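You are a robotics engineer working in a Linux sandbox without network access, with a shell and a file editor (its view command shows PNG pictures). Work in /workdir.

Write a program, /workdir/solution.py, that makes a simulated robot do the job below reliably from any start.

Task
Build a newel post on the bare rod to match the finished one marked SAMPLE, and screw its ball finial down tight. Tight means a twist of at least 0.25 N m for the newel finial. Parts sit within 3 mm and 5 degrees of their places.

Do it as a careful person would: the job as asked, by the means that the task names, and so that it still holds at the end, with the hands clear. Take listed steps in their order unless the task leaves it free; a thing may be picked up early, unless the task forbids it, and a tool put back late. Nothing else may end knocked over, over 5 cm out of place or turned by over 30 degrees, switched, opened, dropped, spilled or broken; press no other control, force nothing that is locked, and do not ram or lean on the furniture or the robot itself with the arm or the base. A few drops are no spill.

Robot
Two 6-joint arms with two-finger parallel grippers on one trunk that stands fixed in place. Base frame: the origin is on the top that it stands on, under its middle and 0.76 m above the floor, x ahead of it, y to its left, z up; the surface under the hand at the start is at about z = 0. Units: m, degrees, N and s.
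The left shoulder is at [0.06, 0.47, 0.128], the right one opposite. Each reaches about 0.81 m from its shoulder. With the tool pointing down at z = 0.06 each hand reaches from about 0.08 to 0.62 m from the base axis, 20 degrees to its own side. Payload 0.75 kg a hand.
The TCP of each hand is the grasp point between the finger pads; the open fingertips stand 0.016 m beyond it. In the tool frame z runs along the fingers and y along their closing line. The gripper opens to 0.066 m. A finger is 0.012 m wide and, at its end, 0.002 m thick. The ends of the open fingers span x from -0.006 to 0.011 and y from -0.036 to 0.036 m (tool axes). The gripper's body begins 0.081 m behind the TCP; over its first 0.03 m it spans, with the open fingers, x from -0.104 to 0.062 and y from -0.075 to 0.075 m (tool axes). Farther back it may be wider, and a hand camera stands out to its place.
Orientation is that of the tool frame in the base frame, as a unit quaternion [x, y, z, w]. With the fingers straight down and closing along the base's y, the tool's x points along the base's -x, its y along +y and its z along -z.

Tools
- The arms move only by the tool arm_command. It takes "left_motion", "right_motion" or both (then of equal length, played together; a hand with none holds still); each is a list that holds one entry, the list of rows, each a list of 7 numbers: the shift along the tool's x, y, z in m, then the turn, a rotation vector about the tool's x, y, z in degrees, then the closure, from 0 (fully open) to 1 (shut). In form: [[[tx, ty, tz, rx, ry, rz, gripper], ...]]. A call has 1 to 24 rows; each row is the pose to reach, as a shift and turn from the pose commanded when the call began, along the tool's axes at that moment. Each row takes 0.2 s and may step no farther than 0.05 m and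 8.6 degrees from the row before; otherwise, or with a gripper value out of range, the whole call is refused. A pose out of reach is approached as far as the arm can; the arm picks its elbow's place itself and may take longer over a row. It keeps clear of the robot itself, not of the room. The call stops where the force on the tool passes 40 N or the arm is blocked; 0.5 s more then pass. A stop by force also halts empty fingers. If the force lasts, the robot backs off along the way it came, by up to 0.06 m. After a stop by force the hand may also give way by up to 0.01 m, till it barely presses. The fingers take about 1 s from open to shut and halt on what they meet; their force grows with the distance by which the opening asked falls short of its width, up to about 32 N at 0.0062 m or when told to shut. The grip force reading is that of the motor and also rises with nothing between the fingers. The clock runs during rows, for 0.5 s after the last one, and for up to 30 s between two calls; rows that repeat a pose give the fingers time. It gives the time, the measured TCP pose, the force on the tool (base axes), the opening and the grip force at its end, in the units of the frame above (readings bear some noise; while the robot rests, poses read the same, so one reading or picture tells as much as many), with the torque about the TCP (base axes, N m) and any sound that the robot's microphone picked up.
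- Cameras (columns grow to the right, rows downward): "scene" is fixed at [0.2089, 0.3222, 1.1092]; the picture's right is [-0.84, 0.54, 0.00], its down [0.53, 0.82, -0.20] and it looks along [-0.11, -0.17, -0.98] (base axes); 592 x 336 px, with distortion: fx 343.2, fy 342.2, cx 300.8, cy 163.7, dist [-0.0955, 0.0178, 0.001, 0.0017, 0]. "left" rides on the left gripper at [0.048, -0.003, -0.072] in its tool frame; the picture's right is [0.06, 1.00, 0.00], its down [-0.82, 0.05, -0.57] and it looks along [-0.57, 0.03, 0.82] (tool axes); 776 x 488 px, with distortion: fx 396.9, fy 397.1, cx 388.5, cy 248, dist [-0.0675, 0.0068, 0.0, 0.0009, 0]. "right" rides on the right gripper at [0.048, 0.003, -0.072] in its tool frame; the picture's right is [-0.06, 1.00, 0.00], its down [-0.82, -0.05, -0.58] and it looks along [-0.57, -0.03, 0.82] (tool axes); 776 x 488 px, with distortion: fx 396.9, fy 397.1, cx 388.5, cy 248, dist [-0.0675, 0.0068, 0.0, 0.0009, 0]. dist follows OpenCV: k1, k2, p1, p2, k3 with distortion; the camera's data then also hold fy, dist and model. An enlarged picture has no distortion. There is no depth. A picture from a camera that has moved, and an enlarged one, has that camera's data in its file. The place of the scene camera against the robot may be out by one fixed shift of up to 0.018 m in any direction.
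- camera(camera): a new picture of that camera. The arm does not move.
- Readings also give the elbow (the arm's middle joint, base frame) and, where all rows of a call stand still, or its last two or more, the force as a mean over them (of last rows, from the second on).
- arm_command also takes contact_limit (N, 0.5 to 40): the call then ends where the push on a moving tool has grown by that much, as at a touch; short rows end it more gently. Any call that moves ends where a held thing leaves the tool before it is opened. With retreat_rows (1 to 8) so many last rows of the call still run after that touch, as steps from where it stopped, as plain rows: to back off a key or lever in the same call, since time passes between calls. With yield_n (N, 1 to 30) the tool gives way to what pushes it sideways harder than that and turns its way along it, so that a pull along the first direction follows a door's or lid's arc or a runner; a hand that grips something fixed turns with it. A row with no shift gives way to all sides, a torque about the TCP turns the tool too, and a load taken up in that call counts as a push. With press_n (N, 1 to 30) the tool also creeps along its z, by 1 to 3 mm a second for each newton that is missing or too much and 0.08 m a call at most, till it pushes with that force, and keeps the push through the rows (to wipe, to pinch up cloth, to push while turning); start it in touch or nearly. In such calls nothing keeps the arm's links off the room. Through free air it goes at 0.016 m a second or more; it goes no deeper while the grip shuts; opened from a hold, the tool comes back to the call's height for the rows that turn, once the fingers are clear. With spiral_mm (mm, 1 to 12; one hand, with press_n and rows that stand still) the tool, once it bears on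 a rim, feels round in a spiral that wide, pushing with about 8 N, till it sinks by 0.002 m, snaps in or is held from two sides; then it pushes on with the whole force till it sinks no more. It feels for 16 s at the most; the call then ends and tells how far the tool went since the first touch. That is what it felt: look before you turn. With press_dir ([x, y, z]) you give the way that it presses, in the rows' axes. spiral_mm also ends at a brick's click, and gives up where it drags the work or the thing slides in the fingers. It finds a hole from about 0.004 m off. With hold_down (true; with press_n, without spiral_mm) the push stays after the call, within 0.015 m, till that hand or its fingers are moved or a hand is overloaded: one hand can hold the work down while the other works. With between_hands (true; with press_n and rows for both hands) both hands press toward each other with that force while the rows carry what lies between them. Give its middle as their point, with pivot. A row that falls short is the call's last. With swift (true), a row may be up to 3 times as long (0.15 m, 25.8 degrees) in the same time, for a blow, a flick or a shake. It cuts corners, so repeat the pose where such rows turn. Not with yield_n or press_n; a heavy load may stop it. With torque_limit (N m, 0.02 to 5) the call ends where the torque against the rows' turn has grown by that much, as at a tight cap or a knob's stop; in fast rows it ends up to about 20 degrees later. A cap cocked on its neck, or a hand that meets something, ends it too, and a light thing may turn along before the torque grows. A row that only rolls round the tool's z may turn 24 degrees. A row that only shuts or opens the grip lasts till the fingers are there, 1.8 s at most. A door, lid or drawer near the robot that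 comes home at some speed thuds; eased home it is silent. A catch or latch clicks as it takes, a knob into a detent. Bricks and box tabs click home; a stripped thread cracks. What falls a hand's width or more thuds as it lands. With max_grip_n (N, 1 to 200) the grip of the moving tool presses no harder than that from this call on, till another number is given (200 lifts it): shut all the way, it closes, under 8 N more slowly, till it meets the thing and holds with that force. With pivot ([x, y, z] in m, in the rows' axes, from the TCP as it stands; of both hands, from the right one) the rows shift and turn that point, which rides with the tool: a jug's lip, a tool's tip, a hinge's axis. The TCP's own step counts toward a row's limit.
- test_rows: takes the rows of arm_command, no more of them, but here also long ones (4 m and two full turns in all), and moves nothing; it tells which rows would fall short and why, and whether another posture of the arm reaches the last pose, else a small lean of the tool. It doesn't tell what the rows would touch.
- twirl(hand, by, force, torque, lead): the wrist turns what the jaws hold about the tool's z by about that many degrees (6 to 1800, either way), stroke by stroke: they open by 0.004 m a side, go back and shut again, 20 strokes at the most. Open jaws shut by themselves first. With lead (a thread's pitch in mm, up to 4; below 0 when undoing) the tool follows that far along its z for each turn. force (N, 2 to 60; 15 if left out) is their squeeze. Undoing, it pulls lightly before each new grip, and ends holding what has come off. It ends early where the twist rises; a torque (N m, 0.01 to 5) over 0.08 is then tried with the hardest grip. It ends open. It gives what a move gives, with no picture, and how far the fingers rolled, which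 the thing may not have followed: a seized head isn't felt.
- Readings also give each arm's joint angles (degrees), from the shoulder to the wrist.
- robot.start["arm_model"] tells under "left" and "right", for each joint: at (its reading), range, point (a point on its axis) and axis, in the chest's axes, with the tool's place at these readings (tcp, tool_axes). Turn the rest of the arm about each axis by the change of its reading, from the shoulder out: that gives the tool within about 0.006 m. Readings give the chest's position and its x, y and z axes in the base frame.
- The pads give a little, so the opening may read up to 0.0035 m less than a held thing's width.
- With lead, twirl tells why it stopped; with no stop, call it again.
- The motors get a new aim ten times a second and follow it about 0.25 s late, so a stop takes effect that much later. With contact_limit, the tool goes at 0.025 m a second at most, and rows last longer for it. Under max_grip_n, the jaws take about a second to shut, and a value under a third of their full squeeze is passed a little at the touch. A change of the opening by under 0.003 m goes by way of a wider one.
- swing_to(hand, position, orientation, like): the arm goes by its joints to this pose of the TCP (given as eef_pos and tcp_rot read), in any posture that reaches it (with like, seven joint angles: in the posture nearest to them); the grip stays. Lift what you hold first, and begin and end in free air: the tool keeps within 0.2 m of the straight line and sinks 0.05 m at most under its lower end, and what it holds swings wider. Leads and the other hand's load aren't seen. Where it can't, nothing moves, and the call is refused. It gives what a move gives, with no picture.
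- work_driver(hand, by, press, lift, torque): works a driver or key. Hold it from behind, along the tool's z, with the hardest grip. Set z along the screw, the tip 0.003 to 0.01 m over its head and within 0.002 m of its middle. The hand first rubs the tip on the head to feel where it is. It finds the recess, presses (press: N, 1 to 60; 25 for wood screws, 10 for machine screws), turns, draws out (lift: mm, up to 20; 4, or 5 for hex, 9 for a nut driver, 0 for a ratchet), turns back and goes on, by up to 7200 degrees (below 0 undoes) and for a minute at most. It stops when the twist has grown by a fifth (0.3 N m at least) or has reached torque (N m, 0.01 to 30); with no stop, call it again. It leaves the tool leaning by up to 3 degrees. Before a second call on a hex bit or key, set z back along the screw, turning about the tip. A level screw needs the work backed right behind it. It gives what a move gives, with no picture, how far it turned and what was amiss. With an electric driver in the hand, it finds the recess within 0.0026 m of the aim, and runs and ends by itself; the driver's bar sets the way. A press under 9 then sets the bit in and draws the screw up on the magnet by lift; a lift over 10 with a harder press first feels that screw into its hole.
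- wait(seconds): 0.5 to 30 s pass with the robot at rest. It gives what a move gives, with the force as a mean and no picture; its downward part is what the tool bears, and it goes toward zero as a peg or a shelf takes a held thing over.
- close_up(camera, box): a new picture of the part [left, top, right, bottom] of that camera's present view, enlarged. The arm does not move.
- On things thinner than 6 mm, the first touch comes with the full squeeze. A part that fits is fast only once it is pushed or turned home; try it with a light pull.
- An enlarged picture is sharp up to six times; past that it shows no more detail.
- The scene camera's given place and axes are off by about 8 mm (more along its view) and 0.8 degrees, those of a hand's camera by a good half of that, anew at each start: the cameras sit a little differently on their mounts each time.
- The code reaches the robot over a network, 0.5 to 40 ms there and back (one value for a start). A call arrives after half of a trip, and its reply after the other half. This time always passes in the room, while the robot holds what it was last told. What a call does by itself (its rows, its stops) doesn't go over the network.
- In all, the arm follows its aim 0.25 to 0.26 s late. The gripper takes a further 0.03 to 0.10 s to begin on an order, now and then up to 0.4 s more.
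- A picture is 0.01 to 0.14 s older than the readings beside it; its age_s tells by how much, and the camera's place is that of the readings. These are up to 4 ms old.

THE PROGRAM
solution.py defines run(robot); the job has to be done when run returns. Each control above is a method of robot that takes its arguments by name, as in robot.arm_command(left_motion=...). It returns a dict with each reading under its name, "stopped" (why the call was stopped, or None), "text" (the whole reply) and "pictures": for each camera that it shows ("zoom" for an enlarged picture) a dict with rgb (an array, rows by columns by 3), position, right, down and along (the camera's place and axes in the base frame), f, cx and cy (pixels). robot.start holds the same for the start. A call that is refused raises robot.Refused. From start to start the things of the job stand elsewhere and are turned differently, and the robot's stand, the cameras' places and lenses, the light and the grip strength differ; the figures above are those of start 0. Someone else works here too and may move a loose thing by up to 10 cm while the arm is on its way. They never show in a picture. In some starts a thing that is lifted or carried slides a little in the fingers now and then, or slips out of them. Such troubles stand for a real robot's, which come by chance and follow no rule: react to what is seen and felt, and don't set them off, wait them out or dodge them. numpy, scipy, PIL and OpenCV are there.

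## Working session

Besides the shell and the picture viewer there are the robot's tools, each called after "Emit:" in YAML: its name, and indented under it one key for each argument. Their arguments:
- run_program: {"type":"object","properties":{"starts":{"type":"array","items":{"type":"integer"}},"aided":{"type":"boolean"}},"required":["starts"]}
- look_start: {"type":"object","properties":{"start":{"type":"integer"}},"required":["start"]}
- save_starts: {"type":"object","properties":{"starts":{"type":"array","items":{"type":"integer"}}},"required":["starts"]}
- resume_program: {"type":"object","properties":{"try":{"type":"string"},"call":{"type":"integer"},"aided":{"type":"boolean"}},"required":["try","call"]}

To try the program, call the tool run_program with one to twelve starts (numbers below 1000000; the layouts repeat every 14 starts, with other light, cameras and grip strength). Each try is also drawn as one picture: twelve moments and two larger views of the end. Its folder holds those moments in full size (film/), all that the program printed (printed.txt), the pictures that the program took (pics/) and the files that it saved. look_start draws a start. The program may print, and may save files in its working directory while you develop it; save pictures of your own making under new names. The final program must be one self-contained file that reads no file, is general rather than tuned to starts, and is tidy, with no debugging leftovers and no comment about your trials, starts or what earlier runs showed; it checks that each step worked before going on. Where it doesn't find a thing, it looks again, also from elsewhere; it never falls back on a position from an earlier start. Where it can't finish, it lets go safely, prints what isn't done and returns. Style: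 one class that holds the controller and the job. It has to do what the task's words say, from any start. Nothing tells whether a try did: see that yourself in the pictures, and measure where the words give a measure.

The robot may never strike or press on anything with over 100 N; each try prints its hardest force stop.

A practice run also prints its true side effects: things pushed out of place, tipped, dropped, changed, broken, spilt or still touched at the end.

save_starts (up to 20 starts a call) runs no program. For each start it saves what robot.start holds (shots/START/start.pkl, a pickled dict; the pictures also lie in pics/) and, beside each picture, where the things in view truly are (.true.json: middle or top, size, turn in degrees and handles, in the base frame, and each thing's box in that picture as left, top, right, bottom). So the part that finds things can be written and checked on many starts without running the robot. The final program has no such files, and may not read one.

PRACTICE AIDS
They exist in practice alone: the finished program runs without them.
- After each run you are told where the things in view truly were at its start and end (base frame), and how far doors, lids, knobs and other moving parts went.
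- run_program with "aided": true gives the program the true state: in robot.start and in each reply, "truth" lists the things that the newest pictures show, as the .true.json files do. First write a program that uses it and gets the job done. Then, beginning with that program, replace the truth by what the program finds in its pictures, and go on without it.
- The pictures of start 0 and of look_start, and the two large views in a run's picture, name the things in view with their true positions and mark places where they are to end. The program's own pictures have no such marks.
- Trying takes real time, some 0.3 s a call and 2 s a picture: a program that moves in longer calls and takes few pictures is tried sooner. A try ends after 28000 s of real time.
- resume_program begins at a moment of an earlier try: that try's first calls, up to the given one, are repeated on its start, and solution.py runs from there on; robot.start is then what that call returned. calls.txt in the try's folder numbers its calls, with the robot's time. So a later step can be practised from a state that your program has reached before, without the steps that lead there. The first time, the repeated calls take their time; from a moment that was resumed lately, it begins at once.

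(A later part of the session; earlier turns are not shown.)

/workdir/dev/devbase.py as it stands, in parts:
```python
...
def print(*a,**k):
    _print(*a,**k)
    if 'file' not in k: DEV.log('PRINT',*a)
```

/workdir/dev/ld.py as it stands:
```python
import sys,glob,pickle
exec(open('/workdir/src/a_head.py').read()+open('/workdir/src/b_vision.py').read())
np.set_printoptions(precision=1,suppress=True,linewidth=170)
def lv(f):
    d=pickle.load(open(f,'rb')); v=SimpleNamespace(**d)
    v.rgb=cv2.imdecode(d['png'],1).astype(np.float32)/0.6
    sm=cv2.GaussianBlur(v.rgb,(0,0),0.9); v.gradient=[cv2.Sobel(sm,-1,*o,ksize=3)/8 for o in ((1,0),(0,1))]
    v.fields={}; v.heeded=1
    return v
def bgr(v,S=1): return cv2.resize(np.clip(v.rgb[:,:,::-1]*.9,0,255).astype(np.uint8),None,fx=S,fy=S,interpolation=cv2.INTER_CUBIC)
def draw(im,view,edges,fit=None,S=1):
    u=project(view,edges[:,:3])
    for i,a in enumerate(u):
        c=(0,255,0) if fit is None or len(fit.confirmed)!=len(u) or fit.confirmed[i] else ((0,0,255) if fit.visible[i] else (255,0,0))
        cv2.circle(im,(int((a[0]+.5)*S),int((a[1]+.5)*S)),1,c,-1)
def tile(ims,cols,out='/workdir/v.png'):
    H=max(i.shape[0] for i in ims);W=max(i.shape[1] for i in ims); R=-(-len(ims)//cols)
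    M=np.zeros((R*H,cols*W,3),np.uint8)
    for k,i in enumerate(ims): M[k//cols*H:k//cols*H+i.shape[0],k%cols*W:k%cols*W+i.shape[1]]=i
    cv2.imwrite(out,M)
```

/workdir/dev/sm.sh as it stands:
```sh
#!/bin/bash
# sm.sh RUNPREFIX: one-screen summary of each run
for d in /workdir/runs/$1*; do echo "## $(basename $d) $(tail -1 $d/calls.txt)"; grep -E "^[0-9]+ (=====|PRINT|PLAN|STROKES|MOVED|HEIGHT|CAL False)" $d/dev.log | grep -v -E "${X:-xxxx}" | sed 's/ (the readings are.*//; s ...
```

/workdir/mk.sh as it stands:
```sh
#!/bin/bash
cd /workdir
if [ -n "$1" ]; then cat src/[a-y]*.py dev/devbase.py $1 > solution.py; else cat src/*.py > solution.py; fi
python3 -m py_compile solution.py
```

```bash
cd /workdir && cat > dev/fin.py <<'EOF'
import sys,glob,re,numpy as np
Z=dict(zip(['foot cover','tube','collar','urn','bead','neck ring','finial'],[.021,.0595,.095,.133,.186,.217,.2546]))
for d in sorted(glob.glob('/workdir/runs/'+sys.argv[1]+'*')):
    L=[l for l in open(d+'/dev.log') if ' TRUTH ' in l][-1]
    T={t[0]:t for t in eval('['+L.split('TRUTH ')[1].replace(') (','),(')+']')}
    p=np.array(T['foot plate'][1])
    e=[(np.hypot(*(np.array(T[n][1])-p)[:2])*1000,abs(T[n][1][2]-z)*1000,T[n][2]) for n,z in Z.items()]
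    print(d[14:],'max off %.1f mm, dz %.1f mm, tilt %d'%tuple(np.max(e,0)),'plate',p[:2],T['foot plate'][3])
EOF
python3 dev/fin.py 028; W=140 X="PLAN|HEIGHT|=====|built|PRINT$|PRINT real" dev/sm.sh 028 | grep -v '^$'
```

```text
028_start11 max off 1.4 mm, dz 0.5 mm, tilt 0 plate [ 0.143 -0.032] -90.0
028_start12 max off 1.0 mm, dz 0.5 mm, tilt 0 plate [ 0.136 -0.019] -93.0
028_start14 max off 1.0 mm, dz 0.5 mm, tilt 0 plate [ 0.146 -0.022] -89.0
028_start15 max off 1.0 mm, dz 0.5 mm, tilt 0 plate [ 0.139 -0.017] -85.0
028_start18 max off 1.4 mm, dz 0.5 mm, tilt 0 plate [ 0.132 -0.032] -88.0
028_start19 max off 1.4 mm, dz 0.5 mm, tilt 0 plate [ 0.156 -0.011] -90.0
028_start2 max off 1.0 mm, dz 0.5 mm, tilt 0 plate [ 0.133 -0.022] -90.0
028_start21 max off 1.4 mm, dz 0.5 mm, tilt 0 plate [ 0.156 -0.025] -99.0
028_start25 max off 1.0 mm, dz 0.5 mm, tilt 0 plate [ 0.058 -0.061] -91.0
028_start26 max off 1.0 mm, dz 0.5 mm, tilt 0 plate [ 0.136 -0.019] -93.0
028_start7 max off 1.0 mm, dz 0.5 mm, tilt 0 plate [ 0.157 -0.028] -100.0
028_start8 max off 1.0 mm, dz 0.5 mm, tilt 0 plate [ 0.133 -0.031] -94.0
## 028_start11 471 686.0 s camera
68 PRINT Setback: the foot cover stuck on the rod.; 278 PRINT Setback: the neck ring slipped out of the fingers.; 368 STROKES right 0 330 90 (190, -10); 
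-0.06 0.03 0.29 0.24 0.35 0.35 0.41 0.51 
## 028_start12 448 672.7 s camera
49 MOVED foot cover [0.087, 0.124, 0.026] -> [0.087, 0.127, 0.026] tilt 0 yaw -88.0; 349 STROKES right 0 320 90 (200, -10); 
-0.04 -0.02 0.03 0.29 0.34 0.38 0.43 0.42 
## 028_start14 483 696.8 s camera
291 PRINT Setback: the neck ring slipped out of the fingers.; 385 STROKES right 0 330 90 (200, -10); 
-0.06 -0.01 -0.05 0.02 0.28 0.39 0.47 0.46 
## 028_start15 454 681.7 s camera
44 MOVED finial [0.17, 0.115, 0.045] -> [0.147, 0.135, 0.045] tilt 0 yaw -92.0; 352 STROKES right 0 330 90 (220, -10); 
0.05 0.05 0.31 0.32 0.35 0.39 0.46 0.53 
## 028_start18 490 728.6 s camera
201 PRINT Setback: the urn slipped out of the fingers.; 268 PRINT Setback: the bead slipped out of the fingers.; 329 MOVED neck ring [0.015, 0.166, 0.023] -> [0.017, 0.164, 0.023] tilt 0 yaw -82.0; 374 MOVED finial [0.175, 0.136, 0.045] -> [0.178, 0.135, 0.046] tilt 0 yaw -82.0; 399 STROKES right -10 40 -240 (-180, -10); 
0.08 0.14 0.17 0.19 0.18 0.28 0.46 0.44 
## 028_start19 450 668.2 s camera
350 STROKES right 0 320 90 (200, -10); 
-0.01 0.02 0.04 -0.04 -0.03 0.03 0.48 0.53 
## 028_start2 455 662.0 s camera
356 STROKES right 0 320 90 (190, -10); 
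-0.01 -0.04 0.01 0.23 0.30 0.36 0.40 0.41 
## 028_start21 470 676.5 s camera
330 PRINT Setback: the finial slipped out of the fingers.; 376 STROKES right 0 60 -240 (-170, -10); 
0.36 0.28 0.34 0.41 0.25 0.29 0.42 0.44 
## 028_start25 521 795.6 s camera
10 MOVED foot plate [0.143, -0.031, 0.118] -> [0.058, -0.061, 0.118] tilt 0 yaw -91.0; 23 CAL False [(array([0., 0., 0., 0., 0., 0.]), array([0., 0., 0.]), array([ 45.2,  -3.6, -72. ])), (array([0., 0., 0., 0., 0., 0.]), array(; 373 STROKES right -30 20 -110 (-110, -30); 
-0.07 0.01 -0.03 0.15 0.26 0.29 0.43 0.55 
## 028_start26 440 647.9 s camera
344 STROKES right 0 320 90 (200, -10); 
0.08 -0.07 -0.03 0.00 -0.02 0.00 0.39 0.46 
## 028_start7 439 659.6 s camera
345 STROKES right 0 60 -240 (-160, -10); 415 MOVED bead [0.157, -0.027, 0.186] -> [0.157, -0.03, 0.187] tilt 1 yaw -89.0; 415 MOVED neck ring [0.157, -0.028, 0.217] -> [0.157, -0.031, 0.218] tilt 1 yaw -95.0; 415 MOVED finial [0.157, -0.027, 0.255] -> [0.156, -0.031, 0.255] tilt 1 yaw -126.0; 417 MOVED foot plate [0.157, -0.03, 0.12] -> [0.157, -0.028, 0.118] tilt 0 yaw -100.0; 417 MOVED collar [0.157, -0.03, 0.097] -> [0.158, -0.027, 0.095] tilt 0 yaw 111.0; 417 MOVED urn [0.157, -0.031, 0.134] -> [0.157, -0.028, 0.133] tilt 0 yaw -119.0; 417 MOVED bead [0.156, -0.032, 0.188] -> [0.157, -0.027, 0.186] tilt 0 yaw -89.0; 417 MOVED neck ring [0.156, -0.033, 0.219] -> [0.157, -0.028, 0.217] tilt 0 yaw -95.0; 417 MOVED finial [0.156, -0.033, 0.256] -> [0.157, -0.028, 0.255] tilt 0 yaw -127.0; 
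-0.00 -0.03 -0.05 -0.09 -0.06 0.02 0.45 0.45 
## 028_start8 475 735.6 s camera
148 PRINT Setback: the collar slipped out of the fingers.; 221 PRINT Setback: the urn slipped out of the fingers.; 392 STROKES right -10 40 -240 (-180, -10); 
0.00 -0.04 -0.06 -0.03 -0.06 0.19 0.35 0.34 
```

```bash
cd /workdir && ./mk.sh && cp solution.py dev/final_029.py
wc -l solution.py
```

```text
1728 solution.py
```

Emit:
run_program:
  starts: [101,102,103,104,105,106,107,108,109,110,111,112]
  aided: false

```text
start 101: the program ran to its end; ended at 675 s after 451 calls; force stops 0; side effects: none; picture: runs/029_start101/film.png
truly, at the start (base frame, m): newel foot plate middle [0.139, -0.037, 0.118], turned -95.0 degrees; newel foot cover middle [0.09, 0.13, 0.026], turned -81.0 degrees; newel tube middle [0.133, 0.299, 0.043], turned -81.0 degrees; newel collar middle [0.005, 0.279, 0.023], turned -81.0 degrees; newel urn middle [0.147, 0.216, 0.045], turned -81.0 degrees; newel bead middle [0.063, 0.222, 0.038], turned -81.0 degrees; newel neck ring middle [0.01, 0.158, 0.023], turned -81.0 degrees; newel finial middle [0.171, 0.133, 0.045], turned -81.0 degrees; gear wheel middle [0.512, -0.521, 0.04], turned -90.0 degrees; cement flake middle [0.394, -0.38, 0.002], turned 29.0 degrees; cement flake middle [0.458, -0.39, 0.002], turned 71.0 degrees; cement flake middle [0.448, -0.354, 0.002], turned 48.0 degrees; cement flake middle [0.482, -0.376, 0.002], turned -57.0 degrees; cement flake middle [0.487, -0.335, 0.002], turned 35.0 degrees; wire end middle [0.461, -0.314, 0.001], turned -47.0 degrees; cement flake middle [0.426, -0.3, 0.002], turned 13.0 degrees
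truly, at the end (base frame, m): newel foot plate middle [0.14, -0.038, 0.118], turned -96.0 degrees; newel foot cover middle [0.141, -0.038, 0.021], turned 55.0 degrees; newel tube middle [0.141, -0.038, 0.059], turned -82.0 degrees; newel collar middle [0.14, -0.038, 0.095], turned 113.0 degrees; newel urn middle [0.141, -0.038, 0.133], turned -102.0 degrees; newel bead middle [0.14, -0.038, 0.186], turned -78.0 degrees; newel neck ring middle [0.14, -0.038, 0.217], turned -82.0 degrees; newel finial middle [0.14, -0.038, 0.255], turned -134.0 degrees; ball finial middle [0.317, 0.55, 0.034], turned 151.0 degrees; ball finial middle [0.229, 0.521, 0.031], turned 37.0 degrees; gate clamp middle [0.374, 0.335, 0.026], turned -6.0 degrees; gear wheel middle [0.512, -0.521, 0.04], turned -90.0 degrees; clamp nut middle [0.34, 0.317, 0.03], turned -6.0 degrees; cement flake middle [0.394, -0.38, 0.002], turned 29.0 degrees; cement flake middle [0.458, -0.39, 0.002], turned 71.0 degrees; finished sample post middle [0.124, -0.318, 0.143], turned -75.0 degrees
Setback: the top of the post isn't where it was.
The post is built, and its finial is screwed down with 0.53 N m.

start 102: the program ran to its end; ended at 680 s after 445 calls; force stops 0; side effects: none; picture: runs/029_start102/film.png
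truly, at the start (base frame, m): newel foot plate middle [0.132, -0.032, 0.118], turned -88.0 degrees; newel foot cover middle [0.095, 0.136, 0.026], turned -83.0 degrees; newel tube middle [0.143, 0.303, 0.043], turned -83.0 degrees; newel collar middle [0.014, 0.286, 0.023], turned -83.0 degrees; newel urn middle [0.154, 0.219, 0.045], turned -83.0 degrees; newel bead middle [0.07, 0.228, 0.038], turned -83.0 degrees; newel neck ring middle [0.015, 0.166, 0.023], turned -83.0 degrees; newel finial middle [0.175, 0.136, 0.045], turned -83.0 degrees; gear wheel middle [0.512, -0.521, 0.04], turned -90.0 degrees; cement flake middle [0.394, -0.38, 0.002], turned 29.0 degrees; cement flake middle [0.458, -0.39, 0.002], turned 71.0 degrees; cement flake middle [0.448, -0.354, 0.002], turned 48.0 degrees; cement flake middle [0.482, -0.376, 0.002], turned -57.0 degrees; cement flake middle [0.487, -0.335, 0.002], turned 35.0 degrees; wire end middle [0.461, -0.314, 0.001], turned -47.0 degrees; cement flake middle [0.426, -0.3, 0.002], turned 13.0 degrees
truly, at the end (base frame, m): 
The post is built, and its finial is screwed down with 0.39 N m.

start 103: the program ran to its end; ended at 727 s after 494 calls; force stops 0; side effects: none; picture: runs/029_start103/film.png
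truly, at the start (base frame, m): 
truly, at the end (base frame, m): 
Setback: the tube slipped out of the fingers.
Setback: the right arm was stopped: stopped in row 15 (right hand): the held thing left the tool; the commanded pose is now the measured one.
The post is built, and its finial is screwed down with 0.45 N m.

start 104: the program ran to its end; ended at 674 s after 455 calls; force stops 0; side effects: none; picture: runs/029_start104/film.png
truly, at the start (base frame, m): newel foot plate middle [0.148, -0.023, 0.118], turned -98.0 degrees; newel foot cover middle [0.079, 0.126, 0.026], turned -91.0 degrees; newel tube middle [0.151, 0.285, 0.043], turned -91.0 degrees; newel collar middle [0.021, 0.287, 0.023], turned -91.0 degrees; newel urn middle [0.15, 0.2, 0.045], turned -91.0 degrees; newel bead middle [0.069, 0.221, 0.038], turned -91.0 degrees; newel neck ring middle [0.005, 0.167, 0.023], turned -91.0 degrees; newel finial middle [0.159, 0.115, 0.045], turned -91.0 degrees; gear wheel middle [0.512, -0.521, 0.04], turned -90.0 degrees; cement flake middle [0.394, -0.38, 0.002], turned 29.0 degrees; cement flake middle [0.458, -0.39, 0.002], turned 71.0 degrees; cement flake middle [0.448, -0.354, 0.002], turned 48.0 degrees; cement flake middle [0.482, -0.376, 0.002], turned -57.0 degrees; clamp nut middle [0.34, 0.317, 0.03], turned -6.0 degrees; cement flake middle [0.487, -0.335, 0.002], turned 35.0 degrees; gate clamp middle [0.374, 0.335, 0.026], turned -6.0 degrees
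truly, at the end (base frame, m): 
truly, parts that move: pliers handle turns from 0 (shut) to 32 (open) degrees: 0 at the start, 0 to 0 on the way, 0 at the end
The post is built, and its finial is screwed down with 0.46 N m.

start 105: the program ran to its end; ended at 697 s after 462 calls; force stops 0; side effects: none; picture: runs/029_start105/film.png
truly, at the start (base frame, m): newel foot plate middle [0.156, -0.025, 0.118], turned -99.0 degrees; newel foot cover middle [0.098, 0.123, 0.026], turned -89.0 degrees; newel tube middle [0.164, 0.285, 0.043], turned -89.0 degrees; newel collar middle [0.034, 0.282, 0.023], turned -89.0 degrees; newel urn middle [0.166, 0.2, 0.045], turned -89.0 degrees; newel bead middle [0.084, 0.218, 0.038], turned -89.0 degrees; newel neck ring middle [0.022, 0.161, 0.023], turned -89.0 degrees; newel finial middle [0.179, 0.115, 0.045], turned -89.0 degrees; gear wheel middle [0.512, -0.521, 0.04], turned -90.0 degrees; cement flake middle [0.394, -0.38, 0.002], turned 29.0 degrees; cement flake middle [0.458, -0.39, 0.002], turned 71.0 degrees; cement flake middle [0.448, -0.354, 0.002], turned 48.0 degrees; cement flake middle [0.482, -0.376, 0.002], turned -57.0 degrees; cement flake middle [0.487, -0.335, 0.002], turned 35.0 degrees; wire end middle [0.461, -0.314, 0.001], turned -47.0 degrees; cement flake middle [0.426, -0.3, 0.002], turned 13.0 degrees
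truly, at the end (base frame, m): 
truly, parts that move: pliers handle turns from 0 (shut) to 32 (open) degrees: 0 at the start, 0 to 0 on the way, 0 at the end
Setback: the urn stuck on the rod.
Setback: the finial slipped out of the fingers.
The post is built, and its finial is screwed down with 0.42 N m.

start 106: the program ran to its end; ended at 655 s after 446 calls; force stops 0; side effects: none; picture: runs/029_start106/film.png
truly, at the start (base frame, m): newel foot plate middle [0.133, -0.03, 0.118], turned -94.0 degrees; newel foot cover middle [0.077, 0.119, 0.026], turned -89.0 degrees; newel tube middle [0.144, 0.28, 0.043], turned -89.0 degrees; newel collar middle [0.014, 0.277, 0.023], turned -89.0 degrees; newel urn middle [0.146, 0.195, 0.045], turned -89.0 degrees; newel bead middle [0.063, 0.213, 0.038], turned -89.0 degrees; newel neck ring middle [0.001, 0.157, 0.023], turned -89.0 degrees; newel finial middle [0.157, 0.11, 0.045], turned -89.0 degrees; gear wheel middle [0.512, -0.521, 0.04], turned -90.0 degrees; cement flake middle [0.394, -0.38, 0.002], turned 29.0 degrees; cement flake middle [0.458, -0.39, 0.002], turned 71.0 degrees; cement flake middle [0.448, -0.354, 0.002], turned 48.0 degrees; cement flake middle [0.482, -0.376, 0.002], turned -57.0 degrees; wire end middle [0.461, -0.314, 0.001], turned -47.0 degrees; cement flake middle [0.426, -0.3, 0.002], turned 13.0 degrees; rusty plate middle [0.296, -0.332, 0.002], turned -90.0 degrees
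truly, at the end (base frame, m): 
Setback: the foot cover stands too close to something for this grip.
The post is built, and its finial is screwed down with 0.49 N m.

start 107: the program ran to its end; ended at 632 s after 436 calls; force stops 0; side effects: none; picture: runs/029_start107/film.png
truly, at the start (base frame, m): newel foot plate middle [0.158, -0.03, 0.118], turned -100.0 degrees; newel foot cover middle [0.1, 0.122, 0.026], turned -90.0 degrees; newel tube middle [0.169, 0.283, 0.043], turned -90.0 degrees; newel collar middle [0.039, 0.282, 0.023], turned -90.0 degrees; newel urn middle [0.17, 0.198, 0.045], turned -90.0 degrees; newel bead middle [0.088, 0.217, 0.038], turned -90.0 degrees; newel neck ring middle [0.025, 0.162, 0.023], turned -90.0 degrees; newel finial middle [0.18, 0.113, 0.045], turned -90.0 degrees; gear wheel middle [0.512, -0.521, 0.04], turned -90.0 degrees; cement flake middle [0.394, -0.38, 0.002], turned 29.0 degrees; cement flake middle [0.458, -0.39, 0.002], turned 71.0 degrees; cement flake middle [0.448, -0.354, 0.002], turned 48.0 degrees; cement flake middle [0.482, -0.376, 0.002], turned -57.0 degrees; cement flake middle [0.487, -0.335, 0.002], turned 35.0 degrees; wire end middle [0.461, -0.314, 0.001], turned -47.0 degrees; cement flake middle [0.426, -0.3, 0.002], turned 13.0 degrees
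truly, at the end (base frame, m): 
The post is built, and its finial is screwed down with 0.49 N m.

start 108: the program ran to its end; ended at 653 s after 448 calls; force stops 0; side effects: none; picture: runs/029_start108/film.png
truly, at the start (base frame, m): newel foot plate middle [0.145, -0.024, 0.118], turned -98.0 degrees; newel foot cover middle [0.093, 0.134, 0.026], turned -86.0 degrees; newel tube middle [0.153, 0.298, 0.043], turned -86.0 degrees; newel collar middle [0.024, 0.29, 0.023], turned -86.0 degrees; newel urn middle [0.159, 0.214, 0.045], turned -86.0 degrees; newel bead middle [0.076, 0.228, 0.038], turned -86.0 degrees; newel neck ring middle [0.016, 0.169, 0.023], turned -86.0 degrees; newel finial middle [0.174, 0.129, 0.045], turned -86.0 degrees; gear wheel middle [0.512, -0.521, 0.04], turned -90.0 degrees; cement flake middle [0.394, -0.38, 0.002], turned 29.0 degrees; cement flake middle [0.458, -0.39, 0.002], turned 71.0 degrees; clamp nut middle [0.34, 0.317, 0.03], turned -6.0 degrees; cement flake middle [0.448, -0.354, 0.002], turned 48.0 degrees; cement flake middle [0.482, -0.376, 0.002], turned -57.0 degrees; gate clamp middle [0.374, 0.335, 0.026], turned -6.0 degrees; stone chip middle [0.291, 0.323, 0.006], turned -1.0 degrees
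truly, at the end (base frame, m): 
The post is built, and its finial is screwed down with 0.49 N m.

start 109: the program ran to its end; ended at 721 s after 496 calls; force stops 0; side effects: none; picture: runs/029_start109/film.png
truly, at the start (base frame, m): newel foot plate middle [0.143, -0.031, 0.118], turned -89.0 degrees; newel foot cover middle [0.094, 0.112, 0.026], turned -90.0 degrees; newel tube middle [0.165, 0.271, 0.043], turned -90.0 degrees; newel collar middle [0.035, 0.272, 0.023], turned -90.0 degrees; newel urn middle [0.165, 0.186, 0.045], turned -90.0 degrees; newel bead middle [0.083, 0.207, 0.038], turned -90.0 degrees; newel neck ring middle [0.019, 0.152, 0.023], turned -90.0 degrees; newel finial middle [0.174, 0.101, 0.045], turned -90.0 degrees; gear wheel middle [0.512, -0.521, 0.04], turned -90.0 degrees; cement flake middle [0.394, -0.38, 0.002], turned 29.0 degrees; cement flake middle [0.458, -0.39, 0.002], turned 71.0 degrees; clamp nut middle [0.34, 0.317, 0.03], turned -6.0 degrees; cement flake middle [0.448, -0.354, 0.002], turned 48.0 degrees; gate clamp middle [0.374, 0.335, 0.026], turned -6.0 degrees; stone chip middle [0.304, 0.342, 0.004], turned -27.0 degrees; stone chip middle [0.291, 0.323, 0.006], turned -1.0 degrees
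truly, at the end (base frame, m): 
Setback: the rod's tip isn't to be seen from above.
Setback: the rod's tip isn't to be seen from above.
Setback: the rod's tip isn't to be seen from above.
Setback: the rod's tip isn't to be seen from above.
The post is built, and its finial is screwed down with 0.42 N m.

start 110: the program ran to its end; ended at 180 s after 74 calls; force stops 0; side effects: none; picture: runs/029_start110/film.png
truly, at the start (base frame, m): newel foot plate middle [0.136, -0.019, 0.118], turned -93.0 degrees; newel foot cover middle [0.087, 0.124, 0.026], turned -88.0 degrees; newel tube middle [0.152, 0.286, 0.043], turned -88.0 degrees; newel collar middle [0.022, 0.282, 0.023], turned -88.0 degrees; newel urn middle [0.155, 0.201, 0.045], turned -88.0 degrees; newel bead middle [0.072, 0.219, 0.038], turned -88.0 degrees; newel neck ring middle [0.011, 0.162, 0.023], turned -88.0 degrees; newel finial middle [0.167, 0.116, 0.045], turned -88.0 degrees; gear wheel middle [0.512, -0.521, 0.04], turned -90.0 degrees; clamp nut middle [0.34, 0.317, 0.03], turned -6.0 degrees; cement flake middle [0.394, -0.38, 0.002], turned 29.0 degrees; gate clamp middle [0.374, 0.335, 0.026], turned -6.0 degrees; cement flake middle [0.458, -0.39, 0.002], turned 71.0 degrees; cement flake middle [0.448, -0.354, 0.002], turned 48.0 degrees; clamp nut middle [0.383, 0.306, 0.016], turned 176.0 degrees; stone chip middle [0.304, 0.342, 0.004], turned -27.0 degrees
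truly, at the end (base frame, m): 
Setback: the foot cover stands too close to something for this grip.
Setback: there is no room to take hold of the foot cover.
Setback: there is no room to take hold of the foot cover.
Setback: there is no room to take hold of the foot cover.
Setback: there is no room to take hold of the foot cover.
Setback: there is no room to take hold of the foot cover.
Giving up: the foot cover couldn't be put on the rod. Not done: foot cover, tube, collar, urn, bead, neck ring, finial.

start 111: the program ran to its end; ended at 685 s after 477 calls; force stops 0; side effects: none; picture: runs/029_start111/film.png
truly, at the start (base frame, m): newel foot plate middle [0.147, -0.018, 0.118], turned -86.0 degrees; newel foot cover middle [0.078, 0.131, 0.026], turned -89.0 degrees; newel tube middle [0.145, 0.292, 0.043], turned -89.0 degrees; newel collar middle [0.015, 0.29, 0.023], turned -89.0 degrees; newel urn middle [0.147, 0.207, 0.045], turned -89.0 degrees; newel bead middle [0.065, 0.225, 0.038], turned -89.0 degrees; newel neck ring middle [0.003, 0.169, 0.023], turned -89.0 degrees; newel finial middle [0.159, 0.122, 0.045], turned -89.0 degrees; gear wheel middle [0.512, -0.521, 0.04], turned -90.0 degrees; cement flake middle [0.394, -0.38, 0.002], turned 29.0 degrees; cement flake middle [0.458, -0.39, 0.002], turned 71.0 degrees; cement flake middle [0.448, -0.354, 0.002], turned 48.0 degrees; cement flake middle [0.482, -0.376, 0.002], turned -57.0 degrees; wire end middle [0.461, -0.314, 0.001], turned -47.0 degrees; cement flake middle [0.426, -0.3, 0.002], turned 13.0 degrees; rusty plate middle [0.296, -0.332, 0.002], turned -90.0 degrees
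truly, at the end (base frame, m): 
truly, parts that move: pliers handle turns from 0 (shut) to 32 (open) degrees: 0 at the start, 0 to 0 on the way, 0 at the end
Setback: the urn slipped out of the fingers.
The post is built, and its finial is screwed down with 0.46 N m.

start 112: the program ran to its end; ended at 685 s after 464 calls; force stops 0; side effects: none; picture: runs/029_start112/film.png
truly, at the start (base frame, m): newel foot plate middle [0.146, -0.022, 0.118], turned -89.0 degrees; newel foot cover middle [0.087, 0.12, 0.026], turned -90.0 degrees; newel tube middle [0.156, 0.28, 0.043], turned -90.0 degrees; newel collar middle [0.026, 0.279, 0.023], turned -90.0 degrees; newel urn middle [0.157, 0.195, 0.045], turned -90.0 degrees; newel bead middle [0.074, 0.214, 0.038], turned -90.0 degrees; newel neck ring middle [0.012, 0.159, 0.023], turned -90.0 degrees; newel finial middle [0.167, 0.11, 0.045], turned -90.0 degrees; gear wheel middle [0.512, -0.521, 0.04], turned -90.0 degrees; cement flake middle [0.394, -0.38, 0.002], turned 29.0 degrees; cement flake middle [0.458, -0.39, 0.002], turned 71.0 degrees; cement flake middle [0.448, -0.354, 0.002], turned 48.0 degrees; cement flake middle [0.482, -0.376, 0.002], turned -57.0 degrees; cement flake middle [0.487, -0.335, 0.002], turned 35.0 degrees; wire end middle [0.461, -0.314, 0.001], turned -47.0 degrees; cement flake middle [0.426, -0.3, 0.002], turned 13.0 degrees
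truly, at the end (base frame, m): 
Setback: the collar isn't where it was.
The post is built, and its finial is screwed down with 0.54 N m.
```

```bash
cd /workdir
ls runs/029_start110 runs/029_start110/pics | head -60; cat runs/029_start110/printed.txt | head -3
```

```text
runs/029_start110:
calls.txt
film
film.png
pics
printed.txt
solution.py

runs/029_start110/pics:
000_left.json
000_left.png
000_right.json
000_right.png
000_scene.json
000_scene.png
005_left.json
005_left.png
008_right.json
008_right.png
012_left.json
012_left.png
015_left.json
015_left.png
020_right.json
020_right.png
022_right.json
022_right.png
025_right.json
025_right.png
027_right.json
027_right.png
032_left.json
032_left.png
034_left.json
034_left.png
037_left.json
037_left.png
042_right.json
042_right.png
044_right.json
044_right.png
047_right.json
047_right.png
052_left.json
052_left.png
056_right.json
056_right.png
059_left.json
059_left.png
061_left.json
061_left.png
064_left.json
064_left.png
066_left.json
066_left.png
070_right.json
070_right.png
071_zoom.json
071_zoom.png
074_left.json
Setback: the foot cover stands too close to something for this grip.
Setback: there is no room to take hold of the foot cover.
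Setback: there is no room to take hold of the foot cover.
```

```bash
cd /workdir && ls runs/029_start110/pics/*.png | xargs -n1 basename | tr '\n' ' '; python3 - <<'EOF'
exec(open('/workdir/dev/ld.py').read())
fs=sorted(glob.glob('/workdir/runs/029_start110/pics/*_left.png'))
tile([cv2.imread(f) for f in [fs[8],fs[-8],fs[-7],fs[-1]]],2); print(fs[8],fs[-8],fs[-7])
EOF
```

```text
000_left.png 000_right.png 000_scene.png 005_left.png 008_right.png 012_left.png 015_left.png 020_right.png 022_right.png 025_right.png 027_right.png 032_left.png 034_left.png 037_left.png 042_right.png 044_right.png 047_right.png 052_left.png 056_right.png 059_left.png 061_left.png 064_left.png 066_left.png 070_right.png 071_zoom.png 074_left.png 079_left.png 085_left.png 087_left.png 089_left.png 091_left.png 094_left.png /workdir/runs/029_start110/pics/059_left.png /workdir/runs/029_start110/pics/066_left.png /workdir/runs/029_start110/pics/074_left.png
```

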